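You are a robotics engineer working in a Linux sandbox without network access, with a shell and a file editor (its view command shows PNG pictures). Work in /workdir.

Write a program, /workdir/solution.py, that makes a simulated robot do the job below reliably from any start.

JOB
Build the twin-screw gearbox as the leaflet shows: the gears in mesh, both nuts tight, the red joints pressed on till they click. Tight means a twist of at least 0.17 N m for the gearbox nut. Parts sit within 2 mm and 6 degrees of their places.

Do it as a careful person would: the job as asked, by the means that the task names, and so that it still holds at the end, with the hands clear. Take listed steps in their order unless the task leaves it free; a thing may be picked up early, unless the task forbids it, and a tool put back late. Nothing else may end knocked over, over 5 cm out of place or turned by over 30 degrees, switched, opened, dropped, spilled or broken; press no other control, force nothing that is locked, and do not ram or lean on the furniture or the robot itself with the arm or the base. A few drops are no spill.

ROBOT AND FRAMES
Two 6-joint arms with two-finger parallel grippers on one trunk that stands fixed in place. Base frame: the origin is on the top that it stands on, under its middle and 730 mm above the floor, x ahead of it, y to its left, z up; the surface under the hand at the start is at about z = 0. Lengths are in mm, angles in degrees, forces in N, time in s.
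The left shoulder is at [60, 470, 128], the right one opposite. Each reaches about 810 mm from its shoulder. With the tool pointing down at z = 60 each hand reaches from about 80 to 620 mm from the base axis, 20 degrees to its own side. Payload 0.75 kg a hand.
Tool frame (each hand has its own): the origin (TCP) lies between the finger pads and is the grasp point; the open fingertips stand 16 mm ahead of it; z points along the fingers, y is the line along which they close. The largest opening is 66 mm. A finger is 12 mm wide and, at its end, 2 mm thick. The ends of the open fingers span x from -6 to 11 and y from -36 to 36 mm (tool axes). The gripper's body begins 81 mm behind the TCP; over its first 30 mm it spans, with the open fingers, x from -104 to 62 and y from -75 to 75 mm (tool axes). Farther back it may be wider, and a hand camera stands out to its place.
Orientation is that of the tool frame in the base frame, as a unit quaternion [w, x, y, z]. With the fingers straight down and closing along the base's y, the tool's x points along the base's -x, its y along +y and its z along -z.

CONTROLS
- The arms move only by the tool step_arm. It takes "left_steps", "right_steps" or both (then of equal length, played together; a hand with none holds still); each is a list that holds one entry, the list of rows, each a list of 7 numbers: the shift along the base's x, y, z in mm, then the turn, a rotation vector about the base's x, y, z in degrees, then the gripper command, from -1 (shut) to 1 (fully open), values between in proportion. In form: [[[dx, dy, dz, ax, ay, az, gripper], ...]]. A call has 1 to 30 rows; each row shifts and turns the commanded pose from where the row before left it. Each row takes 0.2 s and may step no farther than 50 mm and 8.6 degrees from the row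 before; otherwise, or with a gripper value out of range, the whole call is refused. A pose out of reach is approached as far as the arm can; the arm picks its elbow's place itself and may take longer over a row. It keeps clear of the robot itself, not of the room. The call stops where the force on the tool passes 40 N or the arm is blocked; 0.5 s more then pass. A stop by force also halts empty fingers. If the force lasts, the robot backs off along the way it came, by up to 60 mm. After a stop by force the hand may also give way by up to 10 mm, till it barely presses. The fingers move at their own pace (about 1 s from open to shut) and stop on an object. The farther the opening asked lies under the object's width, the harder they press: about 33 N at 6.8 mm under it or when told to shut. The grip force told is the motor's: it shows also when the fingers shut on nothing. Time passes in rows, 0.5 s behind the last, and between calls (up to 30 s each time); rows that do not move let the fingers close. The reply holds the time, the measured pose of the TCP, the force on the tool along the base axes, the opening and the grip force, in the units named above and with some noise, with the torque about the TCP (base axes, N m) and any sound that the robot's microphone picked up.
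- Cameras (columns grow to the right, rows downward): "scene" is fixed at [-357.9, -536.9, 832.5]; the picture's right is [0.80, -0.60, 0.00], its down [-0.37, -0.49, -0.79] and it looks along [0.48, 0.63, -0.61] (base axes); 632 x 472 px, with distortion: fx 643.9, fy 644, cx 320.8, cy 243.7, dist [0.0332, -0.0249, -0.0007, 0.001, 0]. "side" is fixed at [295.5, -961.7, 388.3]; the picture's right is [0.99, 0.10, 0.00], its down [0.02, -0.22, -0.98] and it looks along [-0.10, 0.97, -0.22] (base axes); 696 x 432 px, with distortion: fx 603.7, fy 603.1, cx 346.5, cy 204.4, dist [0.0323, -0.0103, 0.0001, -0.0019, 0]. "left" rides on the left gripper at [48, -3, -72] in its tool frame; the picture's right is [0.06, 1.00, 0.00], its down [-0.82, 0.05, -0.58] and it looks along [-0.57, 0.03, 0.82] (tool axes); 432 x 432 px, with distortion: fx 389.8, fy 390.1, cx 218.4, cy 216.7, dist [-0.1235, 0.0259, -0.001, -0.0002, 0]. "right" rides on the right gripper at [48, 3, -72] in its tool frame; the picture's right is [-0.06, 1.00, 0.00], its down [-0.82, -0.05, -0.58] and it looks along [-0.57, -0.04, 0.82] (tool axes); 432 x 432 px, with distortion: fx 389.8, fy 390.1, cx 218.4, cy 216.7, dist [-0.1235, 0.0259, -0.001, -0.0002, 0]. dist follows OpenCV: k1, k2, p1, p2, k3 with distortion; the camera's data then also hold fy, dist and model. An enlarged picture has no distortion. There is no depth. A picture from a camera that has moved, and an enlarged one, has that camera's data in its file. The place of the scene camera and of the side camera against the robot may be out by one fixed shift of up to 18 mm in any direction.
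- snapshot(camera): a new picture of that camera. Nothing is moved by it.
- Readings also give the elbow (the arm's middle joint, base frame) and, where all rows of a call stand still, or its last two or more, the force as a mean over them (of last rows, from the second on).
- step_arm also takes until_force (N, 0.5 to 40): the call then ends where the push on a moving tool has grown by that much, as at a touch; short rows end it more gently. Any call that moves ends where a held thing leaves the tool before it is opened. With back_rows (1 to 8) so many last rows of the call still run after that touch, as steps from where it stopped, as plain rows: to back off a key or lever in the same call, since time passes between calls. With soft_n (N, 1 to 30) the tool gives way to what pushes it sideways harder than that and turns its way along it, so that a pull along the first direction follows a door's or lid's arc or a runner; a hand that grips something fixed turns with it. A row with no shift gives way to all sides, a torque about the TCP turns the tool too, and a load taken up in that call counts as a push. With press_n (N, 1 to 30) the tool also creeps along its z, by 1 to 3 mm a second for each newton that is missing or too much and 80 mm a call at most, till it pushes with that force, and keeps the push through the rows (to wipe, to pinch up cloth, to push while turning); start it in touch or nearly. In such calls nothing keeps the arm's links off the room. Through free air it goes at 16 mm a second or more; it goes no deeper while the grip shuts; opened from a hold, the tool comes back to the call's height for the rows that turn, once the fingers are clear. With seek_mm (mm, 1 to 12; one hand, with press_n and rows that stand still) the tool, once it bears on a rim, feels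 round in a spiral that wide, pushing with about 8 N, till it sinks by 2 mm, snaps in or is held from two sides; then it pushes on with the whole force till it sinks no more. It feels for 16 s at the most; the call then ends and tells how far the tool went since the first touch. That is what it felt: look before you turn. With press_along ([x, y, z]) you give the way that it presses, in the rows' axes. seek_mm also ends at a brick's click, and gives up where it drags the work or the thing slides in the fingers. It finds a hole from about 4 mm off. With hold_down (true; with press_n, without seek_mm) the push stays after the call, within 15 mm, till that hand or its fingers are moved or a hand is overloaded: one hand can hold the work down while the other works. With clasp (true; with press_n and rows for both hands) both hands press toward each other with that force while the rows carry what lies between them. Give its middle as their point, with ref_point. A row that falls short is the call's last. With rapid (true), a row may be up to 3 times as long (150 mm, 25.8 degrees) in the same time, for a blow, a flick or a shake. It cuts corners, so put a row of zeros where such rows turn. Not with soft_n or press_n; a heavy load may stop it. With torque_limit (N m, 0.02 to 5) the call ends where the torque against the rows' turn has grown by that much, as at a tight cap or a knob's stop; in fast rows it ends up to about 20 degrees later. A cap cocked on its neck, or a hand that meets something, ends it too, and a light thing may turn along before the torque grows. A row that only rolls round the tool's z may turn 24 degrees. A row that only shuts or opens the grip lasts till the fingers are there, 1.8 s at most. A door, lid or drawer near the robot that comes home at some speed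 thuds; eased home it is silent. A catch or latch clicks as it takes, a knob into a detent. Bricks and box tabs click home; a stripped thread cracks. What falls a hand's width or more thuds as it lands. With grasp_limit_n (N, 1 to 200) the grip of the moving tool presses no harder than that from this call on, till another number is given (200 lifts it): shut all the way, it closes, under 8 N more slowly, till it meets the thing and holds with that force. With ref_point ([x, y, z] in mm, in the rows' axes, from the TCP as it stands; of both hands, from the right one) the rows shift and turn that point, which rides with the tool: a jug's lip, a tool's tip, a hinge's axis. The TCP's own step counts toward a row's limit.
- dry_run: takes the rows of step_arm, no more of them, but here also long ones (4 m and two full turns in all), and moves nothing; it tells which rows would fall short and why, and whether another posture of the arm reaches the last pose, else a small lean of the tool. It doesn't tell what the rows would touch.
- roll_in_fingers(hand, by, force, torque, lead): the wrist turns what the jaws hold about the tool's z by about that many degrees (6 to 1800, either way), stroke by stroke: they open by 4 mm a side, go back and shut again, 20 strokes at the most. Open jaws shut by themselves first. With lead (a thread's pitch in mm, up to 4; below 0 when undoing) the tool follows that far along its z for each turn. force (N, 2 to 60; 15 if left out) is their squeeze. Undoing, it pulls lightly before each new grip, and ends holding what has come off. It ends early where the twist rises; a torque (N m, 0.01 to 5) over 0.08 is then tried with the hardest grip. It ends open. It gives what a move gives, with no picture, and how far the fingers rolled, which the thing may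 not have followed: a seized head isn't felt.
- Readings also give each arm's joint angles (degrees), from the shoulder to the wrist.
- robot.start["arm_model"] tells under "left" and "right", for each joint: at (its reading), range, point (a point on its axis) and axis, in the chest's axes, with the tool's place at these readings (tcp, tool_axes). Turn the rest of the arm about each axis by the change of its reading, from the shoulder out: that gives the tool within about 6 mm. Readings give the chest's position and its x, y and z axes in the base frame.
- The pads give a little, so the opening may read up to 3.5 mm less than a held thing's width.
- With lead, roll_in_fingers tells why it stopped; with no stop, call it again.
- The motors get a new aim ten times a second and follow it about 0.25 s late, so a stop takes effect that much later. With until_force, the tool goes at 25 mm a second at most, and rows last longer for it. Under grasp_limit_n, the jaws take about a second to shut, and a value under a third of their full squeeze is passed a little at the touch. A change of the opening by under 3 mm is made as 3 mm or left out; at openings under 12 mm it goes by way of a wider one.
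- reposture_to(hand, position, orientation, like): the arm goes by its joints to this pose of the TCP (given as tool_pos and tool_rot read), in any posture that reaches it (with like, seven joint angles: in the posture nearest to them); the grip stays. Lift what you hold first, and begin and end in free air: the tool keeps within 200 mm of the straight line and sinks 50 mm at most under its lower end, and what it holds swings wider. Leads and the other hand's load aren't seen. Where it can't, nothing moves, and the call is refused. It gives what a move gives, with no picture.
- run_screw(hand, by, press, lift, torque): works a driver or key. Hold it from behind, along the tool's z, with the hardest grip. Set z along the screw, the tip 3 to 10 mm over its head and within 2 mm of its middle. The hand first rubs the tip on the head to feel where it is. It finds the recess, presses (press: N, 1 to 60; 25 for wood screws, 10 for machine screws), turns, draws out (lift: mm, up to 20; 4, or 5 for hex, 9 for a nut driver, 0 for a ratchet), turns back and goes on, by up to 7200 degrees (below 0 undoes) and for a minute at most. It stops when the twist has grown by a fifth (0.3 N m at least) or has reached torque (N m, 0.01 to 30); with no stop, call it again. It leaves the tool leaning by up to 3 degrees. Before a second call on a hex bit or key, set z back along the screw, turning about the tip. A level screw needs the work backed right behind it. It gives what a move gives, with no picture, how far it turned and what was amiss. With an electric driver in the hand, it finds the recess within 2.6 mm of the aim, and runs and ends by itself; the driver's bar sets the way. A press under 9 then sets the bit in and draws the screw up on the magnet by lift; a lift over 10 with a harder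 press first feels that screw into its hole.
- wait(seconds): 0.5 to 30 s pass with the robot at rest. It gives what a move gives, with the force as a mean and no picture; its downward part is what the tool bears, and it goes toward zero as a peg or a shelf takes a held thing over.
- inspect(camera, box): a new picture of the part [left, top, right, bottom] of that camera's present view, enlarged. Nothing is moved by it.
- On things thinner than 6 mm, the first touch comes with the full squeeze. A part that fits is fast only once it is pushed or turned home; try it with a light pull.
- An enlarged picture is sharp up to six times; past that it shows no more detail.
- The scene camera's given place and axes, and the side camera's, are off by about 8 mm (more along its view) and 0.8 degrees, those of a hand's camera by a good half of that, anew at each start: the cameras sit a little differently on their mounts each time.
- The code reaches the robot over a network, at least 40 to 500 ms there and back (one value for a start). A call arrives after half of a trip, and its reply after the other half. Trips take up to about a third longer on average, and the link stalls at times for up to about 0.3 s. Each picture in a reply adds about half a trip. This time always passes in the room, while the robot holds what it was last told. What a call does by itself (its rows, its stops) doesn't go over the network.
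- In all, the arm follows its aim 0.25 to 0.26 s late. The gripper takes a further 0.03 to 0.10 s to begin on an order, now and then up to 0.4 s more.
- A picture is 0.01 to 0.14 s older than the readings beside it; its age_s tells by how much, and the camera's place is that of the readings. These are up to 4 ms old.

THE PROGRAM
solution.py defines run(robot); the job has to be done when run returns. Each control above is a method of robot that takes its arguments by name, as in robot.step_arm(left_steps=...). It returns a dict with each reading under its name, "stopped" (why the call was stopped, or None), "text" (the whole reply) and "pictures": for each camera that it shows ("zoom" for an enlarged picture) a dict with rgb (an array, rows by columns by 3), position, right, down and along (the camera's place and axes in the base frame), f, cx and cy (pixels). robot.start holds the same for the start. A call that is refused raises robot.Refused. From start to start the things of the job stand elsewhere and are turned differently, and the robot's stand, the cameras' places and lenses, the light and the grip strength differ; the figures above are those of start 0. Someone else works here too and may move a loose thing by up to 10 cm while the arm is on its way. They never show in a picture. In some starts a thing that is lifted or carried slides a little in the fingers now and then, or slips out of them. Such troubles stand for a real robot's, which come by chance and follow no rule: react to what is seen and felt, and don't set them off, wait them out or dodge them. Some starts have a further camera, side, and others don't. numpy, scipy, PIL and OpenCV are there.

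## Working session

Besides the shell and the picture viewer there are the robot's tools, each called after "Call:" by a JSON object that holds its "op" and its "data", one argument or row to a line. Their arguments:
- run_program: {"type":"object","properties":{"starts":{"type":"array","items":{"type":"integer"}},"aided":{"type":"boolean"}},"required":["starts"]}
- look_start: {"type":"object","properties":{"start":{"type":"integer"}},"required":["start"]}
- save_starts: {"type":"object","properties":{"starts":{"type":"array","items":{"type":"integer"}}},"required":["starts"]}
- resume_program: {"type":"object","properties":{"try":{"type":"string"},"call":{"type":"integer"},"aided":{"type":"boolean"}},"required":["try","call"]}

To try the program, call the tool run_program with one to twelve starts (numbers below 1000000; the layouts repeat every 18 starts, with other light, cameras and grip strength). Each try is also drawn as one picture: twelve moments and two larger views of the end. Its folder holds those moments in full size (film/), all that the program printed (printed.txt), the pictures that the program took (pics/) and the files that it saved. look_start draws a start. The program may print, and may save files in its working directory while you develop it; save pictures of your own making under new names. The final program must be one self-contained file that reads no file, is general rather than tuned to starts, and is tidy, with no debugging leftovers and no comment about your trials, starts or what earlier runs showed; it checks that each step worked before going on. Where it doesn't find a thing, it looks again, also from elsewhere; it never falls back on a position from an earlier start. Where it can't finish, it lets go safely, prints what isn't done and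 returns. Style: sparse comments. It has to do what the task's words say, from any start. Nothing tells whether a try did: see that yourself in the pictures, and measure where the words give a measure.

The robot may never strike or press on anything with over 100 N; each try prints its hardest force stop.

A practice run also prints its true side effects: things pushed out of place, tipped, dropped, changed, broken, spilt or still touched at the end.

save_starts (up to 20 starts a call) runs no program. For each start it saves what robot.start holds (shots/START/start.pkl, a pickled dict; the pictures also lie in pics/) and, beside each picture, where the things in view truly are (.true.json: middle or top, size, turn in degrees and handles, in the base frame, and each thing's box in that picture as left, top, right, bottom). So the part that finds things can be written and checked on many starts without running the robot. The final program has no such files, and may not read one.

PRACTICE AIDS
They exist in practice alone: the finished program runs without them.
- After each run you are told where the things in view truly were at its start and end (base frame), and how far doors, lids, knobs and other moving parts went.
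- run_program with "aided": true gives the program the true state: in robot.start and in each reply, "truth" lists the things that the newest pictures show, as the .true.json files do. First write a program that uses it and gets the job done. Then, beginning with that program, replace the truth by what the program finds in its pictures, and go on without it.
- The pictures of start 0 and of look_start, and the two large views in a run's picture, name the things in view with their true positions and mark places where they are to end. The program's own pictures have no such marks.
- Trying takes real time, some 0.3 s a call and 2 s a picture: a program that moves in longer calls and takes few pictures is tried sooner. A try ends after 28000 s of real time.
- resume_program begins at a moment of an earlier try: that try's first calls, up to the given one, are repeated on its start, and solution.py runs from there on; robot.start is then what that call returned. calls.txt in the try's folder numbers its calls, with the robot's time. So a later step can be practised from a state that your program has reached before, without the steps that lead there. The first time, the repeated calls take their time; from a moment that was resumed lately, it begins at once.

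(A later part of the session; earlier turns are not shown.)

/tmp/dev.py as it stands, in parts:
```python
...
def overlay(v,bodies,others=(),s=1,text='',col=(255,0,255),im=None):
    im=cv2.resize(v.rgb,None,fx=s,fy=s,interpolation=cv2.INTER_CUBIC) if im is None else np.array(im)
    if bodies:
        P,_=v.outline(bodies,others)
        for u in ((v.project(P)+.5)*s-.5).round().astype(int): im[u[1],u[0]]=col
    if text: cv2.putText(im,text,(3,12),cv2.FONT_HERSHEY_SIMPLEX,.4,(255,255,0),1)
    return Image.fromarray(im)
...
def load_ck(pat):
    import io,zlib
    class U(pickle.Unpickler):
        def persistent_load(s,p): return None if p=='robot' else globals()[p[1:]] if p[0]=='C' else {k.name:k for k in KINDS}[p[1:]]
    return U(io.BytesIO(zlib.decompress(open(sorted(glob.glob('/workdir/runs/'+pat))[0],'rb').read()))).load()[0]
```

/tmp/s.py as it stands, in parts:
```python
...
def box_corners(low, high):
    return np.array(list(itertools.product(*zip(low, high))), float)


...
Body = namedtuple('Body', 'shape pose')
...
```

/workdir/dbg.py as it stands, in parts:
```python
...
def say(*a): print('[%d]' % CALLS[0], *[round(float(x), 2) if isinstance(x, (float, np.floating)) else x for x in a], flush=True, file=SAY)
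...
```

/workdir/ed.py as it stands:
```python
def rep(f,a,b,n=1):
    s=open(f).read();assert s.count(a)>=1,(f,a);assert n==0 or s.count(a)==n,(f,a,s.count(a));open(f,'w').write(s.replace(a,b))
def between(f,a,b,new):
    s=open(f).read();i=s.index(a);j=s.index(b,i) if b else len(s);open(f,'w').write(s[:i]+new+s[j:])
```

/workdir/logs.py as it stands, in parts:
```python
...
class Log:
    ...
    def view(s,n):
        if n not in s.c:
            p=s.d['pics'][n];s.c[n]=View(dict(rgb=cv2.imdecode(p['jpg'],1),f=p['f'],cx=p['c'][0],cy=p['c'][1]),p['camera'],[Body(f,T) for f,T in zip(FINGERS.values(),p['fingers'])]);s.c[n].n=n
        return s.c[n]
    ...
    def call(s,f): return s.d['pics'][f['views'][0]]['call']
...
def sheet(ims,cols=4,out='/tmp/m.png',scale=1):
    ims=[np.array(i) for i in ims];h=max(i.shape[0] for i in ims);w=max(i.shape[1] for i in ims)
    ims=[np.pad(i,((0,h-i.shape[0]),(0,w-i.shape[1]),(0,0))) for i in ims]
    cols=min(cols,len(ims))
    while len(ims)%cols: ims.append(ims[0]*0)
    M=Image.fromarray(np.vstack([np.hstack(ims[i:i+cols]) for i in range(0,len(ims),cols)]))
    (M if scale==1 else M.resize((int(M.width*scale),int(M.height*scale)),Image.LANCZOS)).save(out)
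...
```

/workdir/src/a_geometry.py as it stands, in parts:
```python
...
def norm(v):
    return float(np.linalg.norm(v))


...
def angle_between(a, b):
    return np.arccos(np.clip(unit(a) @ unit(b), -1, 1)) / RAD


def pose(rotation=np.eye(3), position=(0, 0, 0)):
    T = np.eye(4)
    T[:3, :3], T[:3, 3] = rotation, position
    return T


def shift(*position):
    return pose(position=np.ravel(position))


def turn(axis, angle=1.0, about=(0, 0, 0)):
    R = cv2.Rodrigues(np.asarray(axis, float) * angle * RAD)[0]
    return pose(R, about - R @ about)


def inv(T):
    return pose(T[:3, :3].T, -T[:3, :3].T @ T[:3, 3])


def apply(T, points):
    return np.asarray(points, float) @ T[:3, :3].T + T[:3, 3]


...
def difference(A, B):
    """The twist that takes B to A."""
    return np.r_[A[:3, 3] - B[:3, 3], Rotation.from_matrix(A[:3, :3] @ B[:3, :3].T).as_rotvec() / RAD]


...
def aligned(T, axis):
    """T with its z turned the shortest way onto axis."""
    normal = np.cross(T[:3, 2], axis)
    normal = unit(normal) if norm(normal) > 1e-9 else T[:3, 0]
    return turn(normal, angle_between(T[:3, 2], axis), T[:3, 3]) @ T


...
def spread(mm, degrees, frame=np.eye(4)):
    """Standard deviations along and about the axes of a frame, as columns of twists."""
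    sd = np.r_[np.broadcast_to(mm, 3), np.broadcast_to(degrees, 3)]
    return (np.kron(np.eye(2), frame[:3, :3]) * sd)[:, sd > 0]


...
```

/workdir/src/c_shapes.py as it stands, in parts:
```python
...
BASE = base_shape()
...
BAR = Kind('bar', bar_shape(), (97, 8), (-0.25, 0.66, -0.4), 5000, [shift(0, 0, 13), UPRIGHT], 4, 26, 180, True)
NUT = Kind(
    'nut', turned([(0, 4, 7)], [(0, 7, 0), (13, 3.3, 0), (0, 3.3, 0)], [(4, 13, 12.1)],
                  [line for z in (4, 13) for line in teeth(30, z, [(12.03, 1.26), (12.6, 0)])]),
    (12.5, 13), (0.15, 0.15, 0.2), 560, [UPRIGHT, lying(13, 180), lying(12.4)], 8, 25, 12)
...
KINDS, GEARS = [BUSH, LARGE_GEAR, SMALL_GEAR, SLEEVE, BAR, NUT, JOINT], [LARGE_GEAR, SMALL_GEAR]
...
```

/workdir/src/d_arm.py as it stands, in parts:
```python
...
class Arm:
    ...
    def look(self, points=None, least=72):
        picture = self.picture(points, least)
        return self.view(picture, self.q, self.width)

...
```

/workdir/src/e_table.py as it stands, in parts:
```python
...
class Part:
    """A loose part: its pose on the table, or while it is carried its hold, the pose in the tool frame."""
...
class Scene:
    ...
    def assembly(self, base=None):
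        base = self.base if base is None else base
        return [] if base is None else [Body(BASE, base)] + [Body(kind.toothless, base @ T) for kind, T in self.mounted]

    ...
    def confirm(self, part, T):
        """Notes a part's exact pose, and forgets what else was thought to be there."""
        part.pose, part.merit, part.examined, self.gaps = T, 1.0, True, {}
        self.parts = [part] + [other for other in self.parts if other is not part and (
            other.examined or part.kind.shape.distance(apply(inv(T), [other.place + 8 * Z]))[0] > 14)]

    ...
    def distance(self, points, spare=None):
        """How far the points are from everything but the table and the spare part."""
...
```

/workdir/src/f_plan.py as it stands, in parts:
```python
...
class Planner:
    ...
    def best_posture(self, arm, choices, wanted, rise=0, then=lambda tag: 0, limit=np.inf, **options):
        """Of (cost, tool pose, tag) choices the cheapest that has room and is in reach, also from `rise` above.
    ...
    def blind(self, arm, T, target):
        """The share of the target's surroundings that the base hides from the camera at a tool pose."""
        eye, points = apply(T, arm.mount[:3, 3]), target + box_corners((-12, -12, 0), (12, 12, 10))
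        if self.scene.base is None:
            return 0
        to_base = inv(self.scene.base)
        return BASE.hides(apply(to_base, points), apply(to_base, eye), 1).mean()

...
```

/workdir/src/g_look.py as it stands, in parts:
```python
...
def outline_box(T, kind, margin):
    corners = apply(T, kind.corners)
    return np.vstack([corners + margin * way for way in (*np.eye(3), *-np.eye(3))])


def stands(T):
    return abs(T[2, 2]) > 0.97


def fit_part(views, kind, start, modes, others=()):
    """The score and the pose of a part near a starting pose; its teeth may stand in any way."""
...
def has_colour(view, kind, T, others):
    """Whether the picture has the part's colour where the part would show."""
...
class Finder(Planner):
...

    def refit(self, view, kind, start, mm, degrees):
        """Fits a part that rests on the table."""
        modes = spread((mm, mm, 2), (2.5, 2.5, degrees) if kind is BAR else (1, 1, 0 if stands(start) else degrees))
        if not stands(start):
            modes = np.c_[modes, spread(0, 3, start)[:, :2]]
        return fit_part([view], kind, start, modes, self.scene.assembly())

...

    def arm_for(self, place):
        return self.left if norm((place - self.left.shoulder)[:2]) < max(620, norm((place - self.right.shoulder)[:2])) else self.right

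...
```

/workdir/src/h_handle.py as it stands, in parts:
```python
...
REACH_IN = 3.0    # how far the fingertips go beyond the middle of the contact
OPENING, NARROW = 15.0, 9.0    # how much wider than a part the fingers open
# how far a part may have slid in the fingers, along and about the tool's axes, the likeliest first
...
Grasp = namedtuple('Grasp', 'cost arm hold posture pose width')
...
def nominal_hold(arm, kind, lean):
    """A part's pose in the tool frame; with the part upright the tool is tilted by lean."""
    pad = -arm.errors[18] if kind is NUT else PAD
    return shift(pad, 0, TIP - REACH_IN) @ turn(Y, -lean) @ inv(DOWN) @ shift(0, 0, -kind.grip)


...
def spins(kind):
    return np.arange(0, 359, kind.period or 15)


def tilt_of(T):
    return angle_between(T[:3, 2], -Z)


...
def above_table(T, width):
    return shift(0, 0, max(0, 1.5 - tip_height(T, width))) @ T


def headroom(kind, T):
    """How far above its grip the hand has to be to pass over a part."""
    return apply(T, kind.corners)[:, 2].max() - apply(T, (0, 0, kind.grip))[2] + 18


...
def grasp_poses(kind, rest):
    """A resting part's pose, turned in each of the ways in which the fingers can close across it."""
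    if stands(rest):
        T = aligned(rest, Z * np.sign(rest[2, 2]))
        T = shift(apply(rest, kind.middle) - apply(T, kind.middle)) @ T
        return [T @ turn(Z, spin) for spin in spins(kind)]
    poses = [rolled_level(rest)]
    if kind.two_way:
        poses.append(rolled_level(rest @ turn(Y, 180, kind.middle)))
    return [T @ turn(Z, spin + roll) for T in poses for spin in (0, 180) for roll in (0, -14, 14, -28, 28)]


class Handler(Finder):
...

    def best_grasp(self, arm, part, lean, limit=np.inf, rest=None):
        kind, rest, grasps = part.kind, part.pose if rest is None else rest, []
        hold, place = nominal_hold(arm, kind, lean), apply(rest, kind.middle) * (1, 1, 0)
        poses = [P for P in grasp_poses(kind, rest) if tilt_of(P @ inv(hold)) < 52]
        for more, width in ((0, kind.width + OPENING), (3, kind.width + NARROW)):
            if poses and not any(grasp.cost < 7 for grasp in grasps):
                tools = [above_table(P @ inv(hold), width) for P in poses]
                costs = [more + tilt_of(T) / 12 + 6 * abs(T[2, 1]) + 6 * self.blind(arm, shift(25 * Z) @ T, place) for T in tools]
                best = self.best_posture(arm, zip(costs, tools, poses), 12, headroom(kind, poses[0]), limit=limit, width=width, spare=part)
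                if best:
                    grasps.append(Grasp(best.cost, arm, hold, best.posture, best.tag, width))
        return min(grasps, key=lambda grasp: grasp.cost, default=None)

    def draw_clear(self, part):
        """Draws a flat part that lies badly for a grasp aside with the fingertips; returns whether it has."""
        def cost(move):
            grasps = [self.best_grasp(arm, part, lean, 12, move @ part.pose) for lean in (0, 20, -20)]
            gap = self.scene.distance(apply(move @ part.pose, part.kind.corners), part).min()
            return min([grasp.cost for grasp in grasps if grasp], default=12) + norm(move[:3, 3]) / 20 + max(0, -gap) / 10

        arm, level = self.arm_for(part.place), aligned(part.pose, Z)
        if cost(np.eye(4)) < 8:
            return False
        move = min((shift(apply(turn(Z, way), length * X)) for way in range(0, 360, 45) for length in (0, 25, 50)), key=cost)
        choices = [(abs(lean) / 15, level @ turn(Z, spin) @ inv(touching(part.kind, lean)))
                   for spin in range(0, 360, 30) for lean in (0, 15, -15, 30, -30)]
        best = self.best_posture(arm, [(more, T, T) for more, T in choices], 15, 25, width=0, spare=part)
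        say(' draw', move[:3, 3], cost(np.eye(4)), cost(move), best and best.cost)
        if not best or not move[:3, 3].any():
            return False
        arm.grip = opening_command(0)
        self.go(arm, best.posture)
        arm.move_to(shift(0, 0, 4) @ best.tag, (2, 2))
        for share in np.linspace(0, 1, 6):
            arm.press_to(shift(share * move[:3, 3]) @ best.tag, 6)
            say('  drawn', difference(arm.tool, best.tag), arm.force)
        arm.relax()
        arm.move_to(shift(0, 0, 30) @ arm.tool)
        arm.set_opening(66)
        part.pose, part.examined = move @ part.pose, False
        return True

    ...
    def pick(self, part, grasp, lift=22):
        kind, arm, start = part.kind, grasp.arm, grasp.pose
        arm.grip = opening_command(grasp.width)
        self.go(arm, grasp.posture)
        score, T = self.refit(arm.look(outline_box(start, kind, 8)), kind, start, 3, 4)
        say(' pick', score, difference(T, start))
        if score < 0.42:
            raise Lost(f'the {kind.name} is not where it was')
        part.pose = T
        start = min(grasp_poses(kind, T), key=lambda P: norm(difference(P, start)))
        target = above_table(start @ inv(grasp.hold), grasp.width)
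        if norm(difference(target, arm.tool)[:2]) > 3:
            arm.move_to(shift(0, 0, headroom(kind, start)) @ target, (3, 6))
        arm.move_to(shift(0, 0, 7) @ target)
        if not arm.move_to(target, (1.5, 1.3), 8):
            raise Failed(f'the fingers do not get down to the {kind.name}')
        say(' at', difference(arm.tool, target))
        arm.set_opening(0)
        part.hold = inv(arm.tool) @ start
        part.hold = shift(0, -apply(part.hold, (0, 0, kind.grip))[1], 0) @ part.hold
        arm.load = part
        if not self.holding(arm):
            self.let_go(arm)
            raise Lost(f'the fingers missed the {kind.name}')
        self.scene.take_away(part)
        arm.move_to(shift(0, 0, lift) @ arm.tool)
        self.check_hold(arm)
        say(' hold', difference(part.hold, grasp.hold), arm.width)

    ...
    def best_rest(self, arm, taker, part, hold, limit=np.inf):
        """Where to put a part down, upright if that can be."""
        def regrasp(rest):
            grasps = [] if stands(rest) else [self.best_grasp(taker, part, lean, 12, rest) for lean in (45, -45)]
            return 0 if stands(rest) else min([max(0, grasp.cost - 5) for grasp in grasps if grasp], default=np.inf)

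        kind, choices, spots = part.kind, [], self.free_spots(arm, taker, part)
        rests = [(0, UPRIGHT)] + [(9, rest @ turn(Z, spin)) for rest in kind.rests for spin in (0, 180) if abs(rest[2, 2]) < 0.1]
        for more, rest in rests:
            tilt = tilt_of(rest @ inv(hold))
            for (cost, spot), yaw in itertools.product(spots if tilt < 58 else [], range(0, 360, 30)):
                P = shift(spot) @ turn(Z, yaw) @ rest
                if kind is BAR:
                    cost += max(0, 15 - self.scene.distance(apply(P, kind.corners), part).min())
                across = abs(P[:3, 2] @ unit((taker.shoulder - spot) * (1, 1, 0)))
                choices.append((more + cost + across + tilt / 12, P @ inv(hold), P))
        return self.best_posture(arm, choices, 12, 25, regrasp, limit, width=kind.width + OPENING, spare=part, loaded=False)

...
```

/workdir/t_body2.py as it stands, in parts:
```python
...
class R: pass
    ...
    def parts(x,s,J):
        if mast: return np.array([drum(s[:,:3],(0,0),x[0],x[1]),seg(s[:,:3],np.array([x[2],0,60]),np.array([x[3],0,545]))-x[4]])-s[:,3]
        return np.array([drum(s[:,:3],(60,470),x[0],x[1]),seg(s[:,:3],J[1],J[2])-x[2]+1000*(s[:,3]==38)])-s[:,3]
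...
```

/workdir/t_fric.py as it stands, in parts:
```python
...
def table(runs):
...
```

Call:
{"op": "resume_program", "data": {
  "try": "025_start9",
  "call": 279
}}

```text
start 9: the program ran to its end; ended at 1778 s after 396 calls; force stops 0; side effects: none; picture: runs/027_start9/film.png
truly, at the start (base frame, mm): bronze bush middle [466.0, 225.0, 8.0], turned -170.0 degrees; bronze bush middle [389.0, -106.0, 8.0], turned 33.0 degrees; bronze bush middle [187.0, 293.0, 8.0], turned 3.0 degrees; bronze bush middle [166.0, 95.0, 8.0], turned -20.0 degrees; large gear middle [353.0, 438.0, 32.0], turned 104.0 degrees; small gear middle [413.0, 232.0, 6.0], turned -46.0 degrees; spacer sleeve middle [222.0, 240.0, 14.0], turned 121.0 degrees; large gear middle [238.0, 160.0, 32.0], turned -108.0 degrees; small gear middle [150.0, 333.0, 6.0], turned -144.0 degrees; spacer sleeve middle [471.0, 354.0, 14.0], turned -98.0 degrees; bearing bar middle [472.0, 76.0, 17.0], turned -82.0 degrees; gearbox nut middle [424.0, -205.0, 7.0], turned -148.0 degrees; drive joint middle [404.0, 56.0, 8.0], turned 13.0 degrees; gearbox nut middle [395.0, 122.0, 7.0], turned -178.0 degrees; drive joint middle [255.0, -163.0, 8.0], turned 125.0 degrees; pump nut middle [320.0, -345.0, 96.0], turned -90.0 degrees
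truly, at the end (base frame, mm): bronze bush middle [466.0, 225.0, 8.0], turned -170.0 degrees; bronze bush middle [389.0, -106.0, 8.0], turned 33.0 degrees; large gear middle [341.0, 102.0, 100.0], turned -46.0 degrees; small gear middle [340.0, 71.0, 88.0], turned -37.0 degrees; spacer sleeve middle [340.0, -24.0, 88.0], turned 138.0 degrees; large gear middle [340.0, 18.0, 100.0], turned 52.0 degrees; small gear middle [340.0, 50.0, 88.0], turned 24.0 degrees; spacer sleeve middle [341.0, 144.0, 88.0], turned -83.0 degrees; bearing bar middle [340.0, 60.0, 106.0], turned -90.0 degrees; gearbox nut middle [340.0, -24.0, 116.0], turned -113.0 degrees; drive joint middle [417.0, 51.0, 8.0], turned -82.0 degrees; gearbox nut middle [392.0, 125.0, 8.0], turned -171.0 degrees; drive joint middle [255.0, -163.0, 8.0], turned 125.0 degrees; bar rest middle [474.0, 96.0, 7.0], turned -86.0 degrees; gear holder middle [340.0, 285.0, 10.0], turned -90.0 degrees; leaflet middle [642.0, 126.0, 133.0], turned -89.0 degrees
Trying again: the bar cannot be grasped.
Trying again: the bar cannot be grasped.
Trying again: the bar cannot be grasped.
Trying again: the nut is not where it was.
Trying again: the left arm was stopped: it meets something.
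Trying again: the nut is not where it was.
Trying again: the left arm was stopped: it meets something.
Trying again: no nut was found.
Trying again: the nut is not where it was.
Trying again: the nut is not where it was.
Traceback (most recent call last):
  File "solution.py", line 1901, in mount
    self.pick(part, grasp)
    ~~~~~~~~~^^^^^^^^^^^^^
  File "solution.py", line 1454, in pick
    raise Lost(f'the {kind.name} is not where it was')
<run_path>.Lost: the nut is not where it was
calls 659 clock 1777.1 cpu 195
```

```bash
cd /workdir && grep -v -E "^\[[0-9]+\]   (base|hold|measured)" runs/027_start9/say.txt | cut -c1-200 | head -90
```

```text
[280]  draw [ 17.68 -17.68   0.  ] 12.0 9.53 1.0
[283]   drawn [0.34 0.49 0.58 0.19 0.01 0.13] [-8.1 10.5  9.2]
[284]   drawn [ 2.29 -4.29  0.73 -0.05  0.13  0.01] [-8.1  8.3  8.4]
[285]   drawn [ 4.42 -9.27  0.86  0.03  0.25 -0.29] [-9.   8.   7.1]
[286]   drawn [  6.86 -12.85   0.79  -0.09   0.26  -0.32] [-10.1   9.    8.9]
[287]   drawn [ 10.53 -18.22  -0.47  -0.11   0.26  -0.5 ] [-9.6  8.2  7.4]
[288]   drawn [ 13.7  -21.6   -0.14   0.1    0.5   -0.73] [-10.3   9.8   8.2]
[294] FAILED the bar cannot be grasped
[299]  draw [0. 0. 0.] 12.0 12.0 0.63
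[299] FAILED the bar cannot be grasped
[303]  draw [0. 0. 0.] 12.0 12.0 0.6
[303] FAILED the bar cannot be grasped
[308]  draw [17.68 17.68  0.  ] 12.0 11.84 0.48
[311]   drawn [ 0.09  0.22  0.37 -0.02 -0.04 -0.04] [-2.3  3.8  9.5]
[312]   drawn [ 0.09  0.42  0.27  0.1  -0.02 -0.16] [-5.9  5.8  8.9]
[313]   drawn [ 0.39  0.6   0.28  0.06  0.09 -0.63] [-1.9  1.3 10.8]
[314]   drawn [ 1.2   1.69  0.18 -0.06  0.05 -0.96] [ 5.8 -9.1 14.5]
[315]   drawn [ 2.8   3.55  0.4  -0.1   0.16 -1.43] [-2.  -2.1 11.4]
[316]   drawn [ 5.2   6.31 -0.19 -0.02  0.28 -1.66] [ 0.7 -6.  13. ]
[322] bar [413.6   63.72   0.  ] [0.03 0.1  0.99] left direct 10.31 9.31 lean 0.0 [ 49.58  42.63  58.44  -2.07  78.5  -48.75]
[324]  pick 0.87 [ 0.25  0.64 -0.1  -6.81  2.    0.06]
[326]  at [-0.32 -0.16 -0.38  0.24 -0.08 -0.17]
[329]  hold [-0.75 -0.02 -0.44 -0.2  -7.12 -0.14] 25.2
[329]  insert 2.19 [ 58.4   35.72  49.98  -5.78  99.99 -31.69]
[336]   line [ 0.47  0.22  4.25 -0.26  0.01 -0.09]
[337]   gate 20.3 [ 0.17 -0.34 15.47  0.07  0.02 -0.12] [ 1.3 -1.8  3. ]
[338]   seat [ 0.18 -0.06 -0.03  0.07  0.01 -0.01] [ 0.8 -2.2  5.1] 25.2
[339]   seen [ 0.79 -0.57 -0.4  -0.09  0.07 -0.  ]
[347] nut [ 419.97 -209.      0.  ] [-0. -0.  1.] right direct 2.74 1.73 lean 0.0 [36.45 25.53 90.32 -2.29 65.25 28.15]
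[349]  pick 0.75 [ 0.14  0.47 -0.04  0.1   0.08  0.03]
[352]  at [0.66 0.3  0.6  0.   0.07 0.38]
[355]  hold [-0.01  0.02 -0.87 -0.23  0.17  0.42] 23.3
[355]  insert 1.05 [ 58.36  37.48  48.37  -2.34  95.12 -26.37]
[366]   line [0.47 0.32 1.92 0.16 0.04 0.12]
[367]   gate 12.2 [ 0.08 -0.2   8.09 -0.08  0.13  0.08] [ 7.  11.5  3.4]
[368]   seat [ 0.45 -0.43  6.59 -0.    0.05  0.07] [ 7.2 11.3  5.6] 23.3
[369]   seen [-0.21 -0.29  5.62  0.05 -0.06  0.04]
[381]   grip [-0.35 -0.25  1.07  0.34 -0.    0.09] 23.3 27.4
[382]   preload [-0.27 -0.79  7.03 -0.03  0.02 -0.01] [-5.2 -9.   4.5]
[384]   rolled 5.24 154.7 [ 0.21 -1.08  6.  ] [-3.1 -6.   2.9] 0.09 23.3
[391]   grip [ 0.7  -0.18 -3.49  0.02  0.26 -0.21] 23.3 27.6
[393]   rolled 4.38 154.3 [0.16 0.28 0.84] [0.7 0.8 0.4] 0.0 23.3
[399]   grip [-0.24  0.13 -1.43  0.09  0.03  0.31] 23.5 28.3
[401]   rolled 3.52 154.28 [ 0.18 -0.31  2.23] [-0.5 -0.5 -2.4] 0.04 23.5
[411]   grip [-0.28 -0.32  1.5   0.04 -0.21  0.08] 23.5 28.3
[413]   rolled 2.66 154.49 [-0.06 -0.22  4.25] [ 4.2  5.  -0.8] 0.01 23.5
[420]   grip [ 0.07 -0.06  0.35 -0.13 -0.03  0.15] 23.3 28.2
[422]   rolled 1.8 154.64 [ 0.27 -0.63  1.98] [-0.7 -1.2  2.8] 0.06 23.3
[431]   grip [ 0.42 -0.28  0.3  -0.01 -0.45 -0.47] 23.0 28.3
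[433]   rolled 0.94 154.42 [ 0.19 -0.39  1.4 ] [4.6 8.3 5.4] 0.02 23.0
[442]   grip [ 0.76  0.24 -1.9  -0.05  0.12 -0.53] 23.3 28.1
[443]   rolled 0.6 -31.73 [ 0.62 -0.68 -1.28] [0.  1.3 4.7] 0.06 23.3
[444]   rolled 0.39 46.13 [-0.05 -0.34 -1.5 ] [-3.  -5.1 -0.2] 0.05 23.3
[445]   rolled 0.17 124.38 [ 0.07  0.39 -1.89] [-3.8 -5.6  0.6] 0.08 23.3
[446]   rolled 0.08 155.02 [ 0.41  0.47 -2.  ] [4.4 6.2 3.5] 0.01 23.3
[452]   grip [ 0.17 -0.3  -1.06  0.04 -0.2  -0.05] 23.0 27.5
[453]    ! step_arm stopped in row 10 (right hand): the torque grew by the amount asked; the commanded pose is now the measured one {}
[453]   rolled 0.01 -127.99 [ 0.27 -0.17 -1.07] [0.7 2.2 1.8] -0.05 23.0
[460]   grip [ 0.33  0.07  0.73  0.15 -0.18 -0.18] 23.5 27.9
[461]    ! step_arm stopped in row 17 (right hand): the torque grew by the amount asked; the commanded pose is now the measured one {}
[461]   cinch 0.27 True 42.95 -0.04 [-2.44  0.42  1.08] [0.7 2.3 1.2] 23.3
[468]   grip [ 0.64  0.05 -1.81 -0.06 -0.25  0.04] 23.5 28.0
[469]   cinch 0.27 False 43.03 0.22 [-4.1   0.8  -1.81] [ 8.  14.1  1.1] 23.0
[477]   grip [-0.21 -0.45 -0.18 -0.52  0.09  0.34] 23.3 28.3
[478]    ! step_arm stopped in row 3 (right hand): the torque grew by the amount asked; the commanded pose is now the measured one {}
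[478]   cinch 0.21 True 1.57 -0.2 [ 0.12 -0.07 -0.23] [1.7 3.  2.1] 23.3
[490] nut [383.58  99.62   0.  ] [ 1.   -0.   -0.01] left MOVE 21.47 4.16 lean -75.0 [  44.52   40.78   62.62    8.71   87.51 -136.21]
[492]  pick 0.13 [-1.9  -5.37  2.58 -3.81  0.91 -1.16]
[492] FAILED the nut is not where it was
[510] nut [383.61 100.21   0.  ] [ 1.   -0.   -0.01] left MOVE 22.58 4.03 lean 60.0 [ 40.88  51.68  46.46  17.81 104.71  42.9 ]
[512]  pick 0.49 [-0.18 -0.09  0.36  4.    3.38 -0.33]
[516] FAILED the left arm was stopped: it meets something
[524] nut [382.79  97.51   0.  ] [-1.    0.   -0.01] left MOVE 31.4 14.08 lean 105.0 [  45.32   39.9    64.2     8.02   85.91 -135.66]
[526]  pick 0.11 [-0.71  2.73 -0.5   3.91  0.37  1.43]
[526] FAILED the nut is not where it was
[534] nut [383.01  93.59   0.  ] [-1.    0.01 -0.02] left MOVE 32.45 13.63 lean -120.0 [ 41.93  51.18  47.1   17.21 103.33  43.41]
[536]  pick 0.45 [-9.21 -0.77  0.96  0.53  1.38  0.  ]
[543] FAILED the left arm was stopped: it meets something
[610] FAILED no nut was found
[629] nut [383.94 105.13   0.  ] [ 1.   -0.   -0.03] left MOVE 31.85 14.57 lean -75.0 [  35.29   30.18   85.96   33.55   66.4  -162.57]
[631]  pick 0.2 [-3.5  -1.73 -0.01 -3.66  4.1   7.77]
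[631] FAILED the nut is not where it was
[647] nut [383.3  110.73   0.  ] [ 1.   -0.   -0.03] left MOVE 33.35 16.1 lean -75.0 [  47.05   49.22   48.41    0.89  103.73 -130.49]
[649]  pick 0.12 [-2.66 -6.07 -0.09  4.9   1.15  4.08]
[649] FAILED the nut is not where it was
[657] nut [382.91 100.38   0.  ] [-1.    0.01 -0.  ] left MOVE 38.31 19.49 lean -120.0 [ 41.23  50.33  48.87  17.45 103.29  42.57]
[659]  pick 0.2 [-8.48 -4.08  0.75  3.96 -0.13 -0.9 ]
```

```bash
cd /workdir && python3 logs.py 027_start9 286 326 5 0.7; cp /tmp/m.png /tmp/m1.png; python3 logs.py 027_start9 486 537 6 0.6
```

```text
(no output)
```

View /tmp/m1.png

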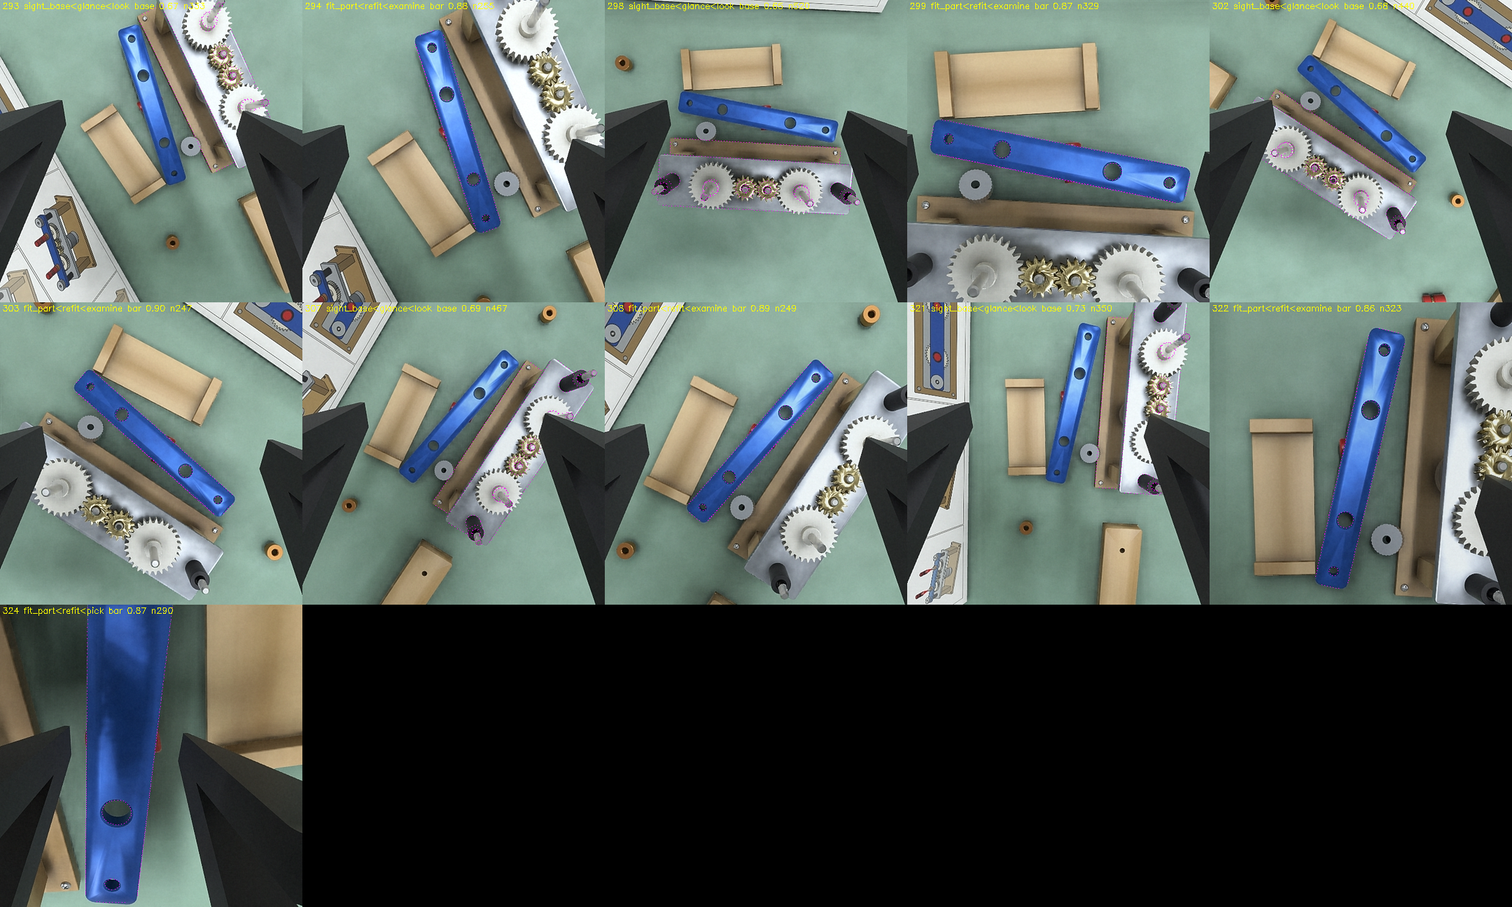

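View /tmp/m.png

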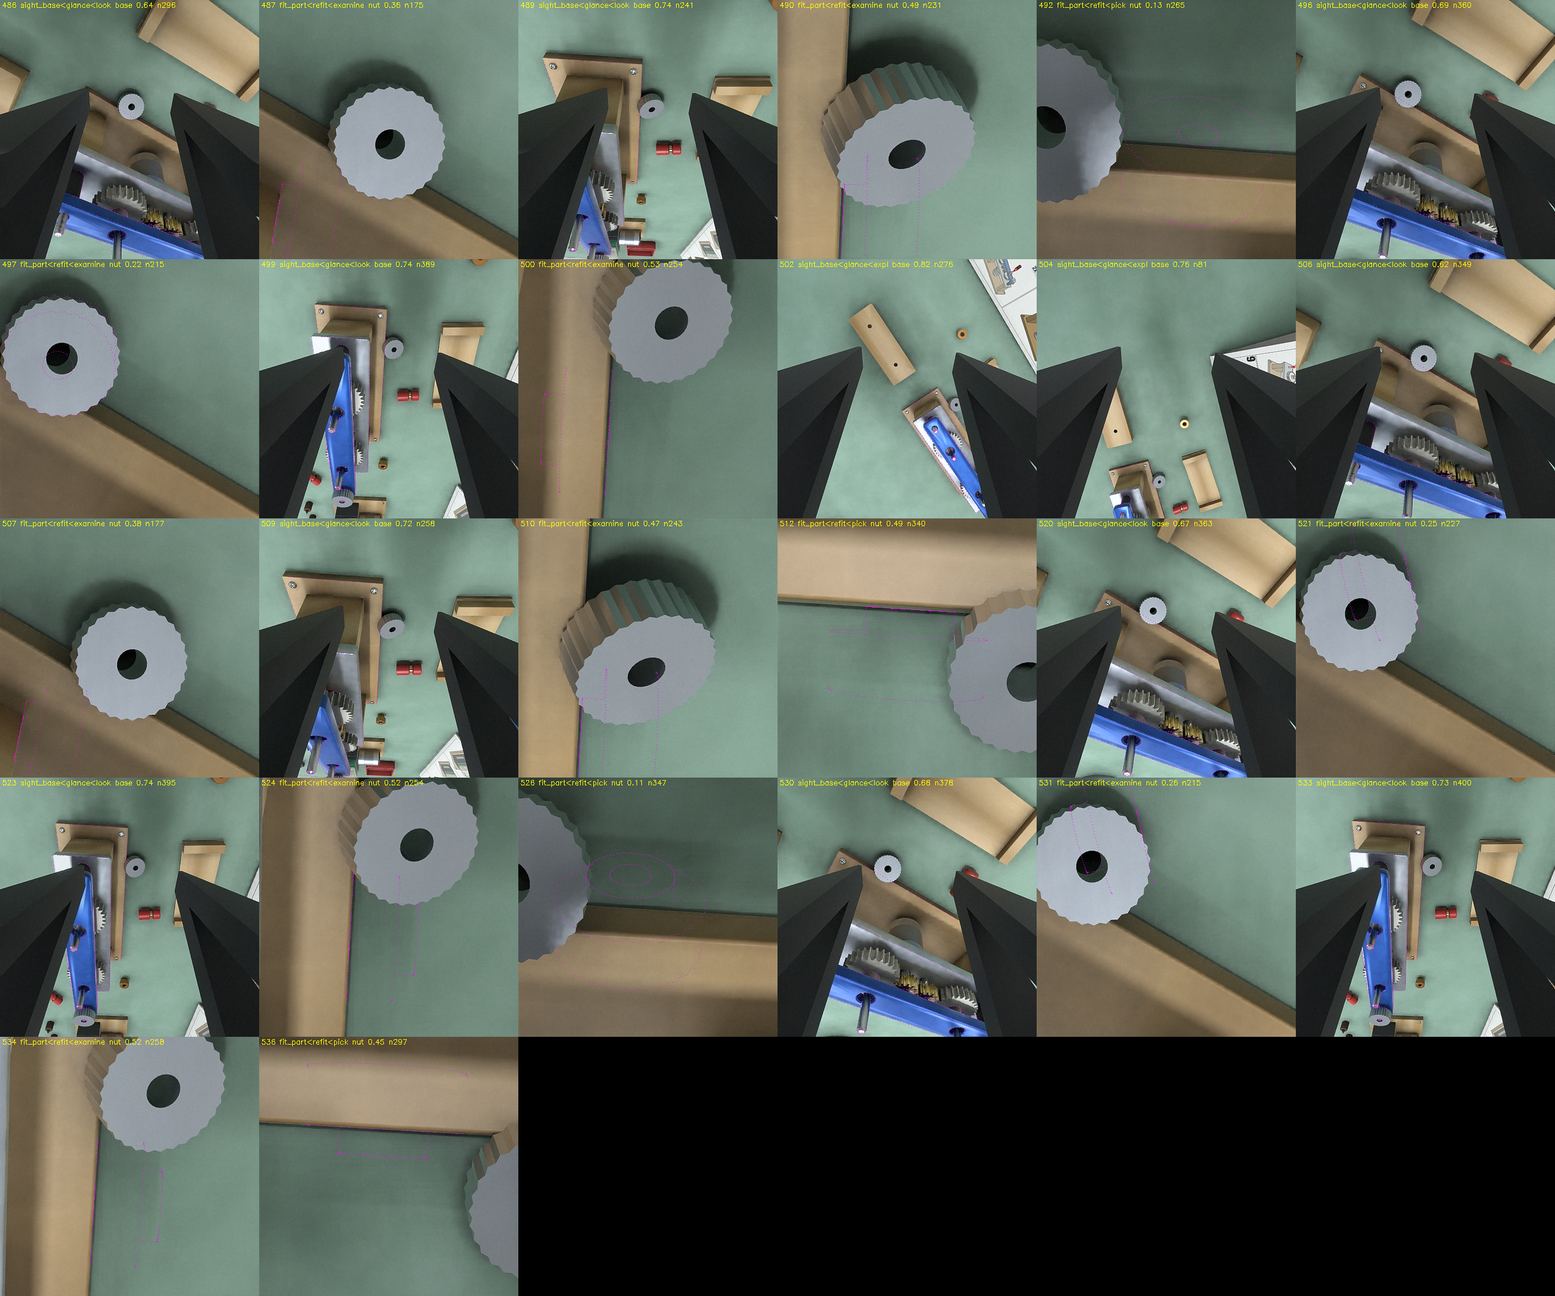

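```bash
cd /workdir && cat t_col.py; cat > /tmp/t_prop.py <<'E'
import sys,time; sys.path.insert(0,'/workdir')
from logs import *
L=Log('027_start9');B=load_ck('027_start9/ck_10.0*')
ims=[]
seen=set()
for f in L.fits:
    if 'examine' in f['who'] and 486<=L.call(f)<=660 and f['views'][0] not in seen:
        seen.add(f['views'][0]);v=L.view(f['views'][0]);kind=NUT;place=apply(f['start'][0][1],kind.middle)*(1,1,0)
        t=time.time();best=(0,None)
        for yaw in range(0,360,60):
            start=shift(place+2*Z)@turn(Z,yaw)@turn(Y,20,kind.middle)
            found=fit_part([v],kind,start,spread((9,9,3),(9,9,0)),B.scene.assembly())
            best=max(best,found,key=lambda f:f[0])
        T=best[1];print(L.call(f),place,'%.2f'%best[0],apply(T,kind.middle),T[:3,2],'%.1fs'%(time.time()-t))
        ims.append(overlay(v,[Body(kind.shape,T)],B.scene.assembly(),1,'%.2f'%best[0]))
sheet(ims[:12],6,scale=.6)
E
python3 /tmp/t_prop.py
```

```text
from logs import *
KN={k.name:k for k in KINDS}
out=[]
for run in sorted(glob.glob('runs/02[2-4]*')):
    run=run[5:];L=Log(run)
    for f in L.best(lambda f:'examine' in f['who']):
        if f['score']<.33 or f['count']<=40: continue
        name,T=f['bodies'][0];k=KN[name];v=L.view(f['views'][0]);tint=colours(v.rgb)
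        if tint is None: out.append((name,f['score'],9,0,run,L.call(f),None));continue
        P=apply(T,(k.corners+k.middle)/2 if k is not BAR else (k.corners*3+k.middle)/4)
        u=v.project(P);ok=v.inside(u)&~v.hidden(P,L.bodies(f['others'])+v.fingers)
        if not ok.any(): out.append((name,f['score'],8,0,run,L.call(f),None));continue
        t=np.median(tint[u[ok,1].astype(int),u[ok,0].astype(int)],0)
        out.append((name,f['score'],norm((t-k.tint)*(1,1,.2)),ok.mean(),run,L.call(f),t))
for k in KINDS:
    o=[x for x in out if x[0]==k.name];d=np.array([x[2] for x in o if x[1]>.58])
    print(k.name,len(o),np.percentile(d,[10,50,90]), np.median([x[6] for x in o if x[1]>.58 and x[6] is not None],0),k.tint)
    for x in sorted(o,key=lambda x:-x[2]):
        if x[2]>.22 or x[1]<.58 or x[3]<.7: print('    %.2f d %.2f vis %.2f'%x[1:4],*x[4:])
487 [384.48 117.57   0.  ] 0.90 [384.72 118.73   8.95] [ 0.35 -0.    0.94] 1.3s
490 [386.87 114.75   0.  ] 0.84 [385.18 119.45   8.94] [ 0.35 -0.01  0.94] 1.5s
497 [383.58  99.62   0.  ] 0.87 [384.56 119.16   8.77] [ 0.36 -0.    0.93] 1.2s
500 [383.58  99.62   0.  ] 0.85 [385.13 118.98   8.82] [ 0.35 -0.    0.94] 1.3s
507 [384.76 118.     0.  ] 0.90 [384.93 118.9    8.69] [ 0.35 -0.    0.94] 1.2s
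510 [386.92 114.83   0.  ] 0.84 [385.27 119.6    8.93] [ 0.35 -0.    0.94] 1.6s
521 [383.42 100.1    0.  ] 0.89 [385.58 119.42   8.64] [ 0.34 -0.    0.94] 1.2s
524 [383.42 100.1    0.  ] 0.84 [385.71 119.12   8.93] [ 0.34 -0.    0.94] 1.3s
531 [382.79  97.51   0.  ] 0.91 [385.44 119.21   8.61] [ 0.34 -0.    0.94] 1.2s
534 [382.79  97.51   0.  ] 0.84 [385.97 119.34   8.78] [ 0.34 -0.    0.94] 1.2s
548 [373.81  92.82   0.  ] 0.94 [388.73 121.41   8.28] [0.27 0.01 0.96] 1.1s
551 [373.81  92.82   0.  ] 0.29 [389.66 117.77   6.93] [0.2  0.13 0.97] 1.2s
554 [387.73 120.1    0.  ] 0.91 [388.43 121.25   8.51] [ 0.28 -0.01  0.96] 1.3s
557 [390.15 117.3    0.  ] 0.86 [388.72 122.     8.86] [ 0.28 -0.01  0.96] 1.5s
562 [387.98 120.43   0.  ] 0.90 [388.47 121.35   8.3 ] [ 0.28 -0.    0.96] 1.2s
565 [390.14 117.32   0.  ] 0.85 [388.79 121.95   8.73] [ 0.28 -0.01  0.96] 1.7s
590 [387.89 120.33   0.  ] 0.91 [388.4  121.42   8.31] [ 0.28 -0.01  0.96] 1.3s
593 [390.04 117.61   0.  ] 0.85 [388.6  122.04   8.84] [ 0.28 -0.01  0.96] 1.6s
626 [387.79 120.33   0.  ] 0.90 [388.42 121.29   8.38] [ 0.28 -0.    0.96] 1.3s
629 [389.92 117.5    0.  ] 0.86 [388.73 122.04   8.65] [ 0.28 -0.01  0.96] 1.7s
636 [383.94 105.13   0.  ] 0.90 [388.48 121.24   8.41] [ 0.28 -0.    0.96] 1.3s
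639 [383.94 105.13   0.  ] 0.88 [388.61 121.54   8.66] [ 0.28 -0.01  0.96] 1.4s
644 [388.01 120.18   0.  ] 0.91 [388.62 121.26   8.53] [ 0.28 -0.    0.96] 1.3s
647 [389.75 117.36   0.  ] 0.85 [388.57 121.94   8.88] [ 0.28 -0.01  0.96] 1.6s
654 [383.3  110.73   0.  ] 0.90 [388.2  121.5    8.43] [ 0.28 -0.01  0.96] 1.2s
657 [383.3  110.73   0.  ] 0.88 [388.72 121.58   8.43] [ 0.28 -0.01  0.96] 1.4s
```

```bash
cd /workdir && python3 - <<'E'
from ed import *
between('src/g_look.py','''    def refit(self, view''','''    def arm_for(''','''    def refit(self, view, kind, start, mm, degrees, propped=False):
        """Fits a part that rests on the table."""
        tilt = 9 if propped else 2.5 if kind is BAR else 1
        modes = spread((mm, mm, 2 + 2 * propped), (tilt, tilt, degrees * (kind is BAR or not stands(start))))
        if not stands(start):
            modes = np.c_[modes, spread(0, 3, start)[:, :2]]
        return fit_part([view], kind, start, modes, self.scene.assembly())

    def examine(self, arm, part):
        """Finds in a close picture how the part rests, flat or propped on something; returns whether it is there."""
        kind, best = part.kind, (0, None)
        view = arm.look(part.place + box_corners((-1, -1, 0), (1, 1, 1)) * (kind.extent + 8, kind.extent + 8, kind.height))
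        for prop, rest in itertools.product((0, 16, -16), kind.rests):
            upright = stands(rest) and kind is not BAR
            if best[0] > 0.55 and (prop or not stands(rest)):
                continue
            for yaw in range(0, 180 if kind.two_way or upright else 360, (60 if prop else 180) if upright else 20):
                start = shift(part.place) @ turn(Z, yaw) @ turn(Y, prop, apply(rest, kind.middle)) @ rest
                score, T = self.refit(view, kind, start, 6 + kind.radius / 4, 9, bool(prop))
                best = max(best, (score - 0.08 * bool(prop), T), key=lambda f: f[0])
        if best[0] < (0.45 if part.merit > 0.5 else 0.52) or not has_colour(view, kind, best[1], self.scene.assembly()):
            return False
        self.scene.confirm(part, best[1])
        return True

''')
rep('src/h_handle.py','''        T = shift(apply(rest, kind.middle) - apply(T, kind.middle)) @ T
        return [T @ turn(Z, spin) for spin in spins(kind)]
''','''        rest = shift(apply(rest, kind.middle) - apply(T, kind.middle)) @ T
    if stands(rest) or kind is BAR:
        return [rest @ turn(Z, spin) for spin in spins(kind)]
''')
between('src/h_handle.py','''    def best_grasp(self''','''        choices = [(abs(lean) / 15''','''    def best_grasp(self, arm, part, lean, limit=np.inf, rest=None):
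        kind, rest, grasps = part.kind, part.pose if rest is None else rest, []
        centred, place = nominal_hold(arm, kind, lean), apply(rest, kind.middle) * (1, 1, 0)
        poses = [P for P in grasp_poses(kind, rest) if tilt_of(P @ inv(centred)) < 52]
        for along, (more, opening) in itertools.product((0, 25, -25, 45, -45) if kind is BAR else (0,), OPENINGS):
            if poses and not any(grasp.cost < 7 for grasp in grasps):
                hold, width, more = centred @ shift(along, 0, 0), kind.width + opening, more + abs(along) / 12
                tools = [above_table(P @ inv(hold), width) for P in poses]
                costs = [more + tilt_of(T) / 12 + 6 * abs(T[2, 1]) + 6 * self.blind(arm, shift(25 * Z) @ T, place) for T in tools]
                best = self.best_posture(arm, zip(costs, tools, poses), 12, headroom(kind, poses[0]), limit=limit, width=width, spare=part)
                if best:
                    grasps.append(Grasp(best.cost, arm, hold, best.posture, best.tag, width))
        return min(grasps, key=lambda grasp: grasp.cost, default=None)

    def draw_clear(self, part):
        """Draws a flat part that lies badly for a grasp aside with the fingertips; returns whether it has."""
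        def cost(move):
            grasps = [self.best_grasp(arm, part, lean, 12, move @ part.pose) for lean in (0, 20, -20)]
            gap = self.scene.distance(apply(move @ part.pose, part.kind.corners), part).min()
            to_base = BASE.distance(apply(inv(self.scene.base) @ move, [part.place]))[0]
            hindered = 20 - min(to_base, 60) / 10
            return min([grasp.cost for grasp in grasps if grasp], default=hindered) + norm(move[:3, 3]) / 20 + max(0, -gap) / 10

        arm, level, now = self.arm_for(part.place), aligned(part.pose, Z), np.eye(4)
        if cost(now) < 8:
            return False
        move = min([now] + [shift(apply(turn(Z, way), length * X)) for way in range(0, 360, 45) for length in (25, 50)], key=cost)
''')
rep('src/h_handle.py','''        if not best or not move[:3, 3].any():''','''        if not best or move is now:''')
rep('src/h_handle.py','''OPENING, NARROW = 15.0, 9.0    # how much wider than a part the fingers open''','''OPENINGS = ((0, 15.0), (3, 9.0))    # the cost of opening the fingers so much wider than a part''')
rep('src/h_handle.py','''width=kind.width + OPENING, spare''','''width=kind.width + 15, spare''')
rep('src/h_handle.py','''self.refit(arm.look(outline_box(start, kind, 8)), kind, start, 3, 4)''','''self.refit(arm.look(outline_box(start, kind, 8)), kind, part.pose, 3, 4)''')
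rep('src/h_handle.py','''say(' pick', score, difference(T, start))''','''say(' pick', score, difference(T, part.pose))''')
E
grep -n "OPENING\|NARROW" src/*.py
cat > /tmp/t_ex.py <<'E'
import sys,time; sys.path.insert(0,'/workdir')
from logs import *
KN={k.name:k for k in KINDS}
for run in sys.argv[1:]:
    L=Log(run);seen={}
    cks=sorted(glob.glob(f'/workdir/runs/{run}/ck_*'),key=lambda f:int(f.split('_')[-1][:-4]))
    for f in L.fits:
        if 'examine' in f['who']: seen.setdefault(f['views'][0],[]).append(f)
    for n,fs in seen.items():
        f=fs[0];old=max(fs,key=lambda f:f['score']*(f['count']>40));v=L.view(n);kind=KN[f['start'][0][0]];place=apply(f['start'][0][1],kind.middle)*(1,1,0)
        ck=[c for c in cks if int(c.split('_')[-1][:-4])<=L.call(f)] or cks[:1]
        B=load_ck(ck[-1].split('runs/')[1])
        class A: look=staticmethod(lambda *a:v)
        p=Part(kind,place,.9);B.scene.parts.append(p);t=time.time();ok=B.examine(A,p);To=old['bodies'][0][1]
        if not ok and old['score']<.45 and time.time()-t<8: continue
        d=norm(apply(p.pose,kind.middle)-apply(To,kind.middle));a=min(angle_between(p.pose[:3,2],To[:3,2]),angle_between(p.pose[:3,2],-To[:3,2]) if kind.two_way else 180)
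        if not ok or d>1 or a>2 or old['score']<.55 or time.time()-t>8: print(run,L.call(f),kind.name,'old %.2f'%old['score'],ok,'d %.1f a %.1f'%(d,a),p.pose[:3,2],'%.1fs'%(time.time()-t),flush=True)
E
(python3 /tmp/t_ex.py 025_start6 025_start14 025_start15 023_start8 > /tmp/ex_a.txt 2>&1 &); python3 /tmp/t_ex.py 027_start9 025_start17 025_start7 023_start2 > /tmp/ex_b.txt 2>&1; sleep 30; cat /tmp/ex_a.txt /tmp/ex_b.txt
```

```text
src/h_handle.py:4:OPENINGS = ((0, 15.0), (3, 9.0))    # the cost of opening the fingers so much wider than a part
src/h_handle.py:74:        for along, (more, opening) in itertools.product((0, 25, -25, 45, -45) if kind is BAR else (0,), OPENINGS):
025_start6 158 small gear old 0.54 True d 0.0 a 0.0 [0. 0. 1.] 10.0s
025_start6 545 nut old 0.21 False d 7.1 a 89.7 [0. 0. 1.] 20.9s
025_start6 548 nut old 0.23 False d 15.9 a 89.0 [0. 0. 1.] 19.7s
025_start14 129 large gear old 0.26 False d 32.9 a 119.2 [0. 0. 1.] 19.7s
027_start9 277 bar old 0.90 False d 13.7 a 2.5 [0. 0. 1.] 1.7s
027_start9 487 nut old 0.36 True d 26.8 a 82.2 [ 0.35 -0.    0.94] 5.1s
027_start9 490 nut old 0.49 True d 20.4 a 69.8 [ 0.35 -0.01  0.94] 6.7s
027_start9 497 nut old 0.22 True d 3.2 a 21.1 [ 0.36 -0.    0.93] 5.2s
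027_start9 500 nut old 0.53 True d 29.4 a 68.9 [ 0.35 -0.    0.94] 5.3s
027_start9 507 nut old 0.38 True d 25.7 a 82.9 [ 0.35 -0.    0.94] 5.1s
027_start9 510 nut old 0.47 True d 19.8 a 69.7 [ 0.35 -0.    0.94] 6.6s
027_start9 521 nut old 0.25 True d 11.3 a 81.9 [ 0.34 -0.    0.94] 4.9s
027_start9 524 nut old 0.52 True d 22.0 a 110.4 [ 0.34 -0.    0.94] 5.1s
027_start9 531 nut old 0.26 True d 10.9 a 82.6 [ 0.34 -0.    0.94] 5.1s
027_start9 534 nut old 0.52 True d 26.1 a 110.7 [ 0.34 -0.    0.94] 5.4s
027_start9 548 nut old 0.21 True d 7.2 a 97.8 [0.28 0.   0.96] 5.0s
027_start9 551 nut old 0.28 False d 28.8 a 92.2 [0. 0. 1.] 15.6s
027_start9 554 nut old 0.37 True d 27.1 a 83.8 [ 0.28 -0.    0.96] 5.6s
027_start9 557 nut old 0.43 True d 12.9 a 73.8 [ 0.28 -0.01  0.96] 7.0s
027_start9 562 nut old 0.37 True d 27.6 a 83.8 [ 0.28 -0.    0.96] 5.2s
027_start9 565 nut old 0.43 True d 16.9 a 75.4 [ 0.28 -0.01  0.96] 6.8s
027_start9 590 nut old 0.35 True d 27.4 a 83.9 [ 0.28 -0.    0.96] 5.2s
027_start9 593 nut old 0.49 True d 14.3 a 74.4 [ 0.28 -0.01  0.96] 6.2s
027_start9 626 nut old 0.37 True d 27.7 a 84.0 [ 0.28 -0.    0.96] 4.9s
027_start9 629 nut old 0.54 True d 18.1 a 75.6 [ 0.28 -0.01  0.96] 6.2s
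027_start9 636 nut old 0.27 True d 2.0 a 15.9 [ 0.28 -0.    0.96] 5.0s
027_start9 639 nut old 0.53 True d 27.0 a 73.5 [ 0.28 -0.01  0.96] 5.5s
027_start9 644 nut old 0.38 True d 28.1 a 83.4 [ 0.28 -0.    0.96] 5.2s
027_start9 647 nut old 0.46 True d 13.1 a 75.8 [ 0.28 -0.01  0.96] 7.0s
027_start9 654 nut old 0.25 True d 1.1 a 15.9 [ 0.28 -0.    0.96] 5.2s
027_start9 657 nut old 0.53 True d 22.4 a 106.4 [ 0.28 -0.01  0.96] 5.6s
025_start7 644 joint old 0.66 False d 7.3 a 125.9 [1. 0. 0.] 1.8s
025_start7 783 joint old 0.54 True d 0.0 a 0.0 [0.43 0.9  0.02] 7.3s
023_start2 359 bar old 0.75 True d 16.2 a 0.3 [-0.    0.01  1.  ] 2.4s
```

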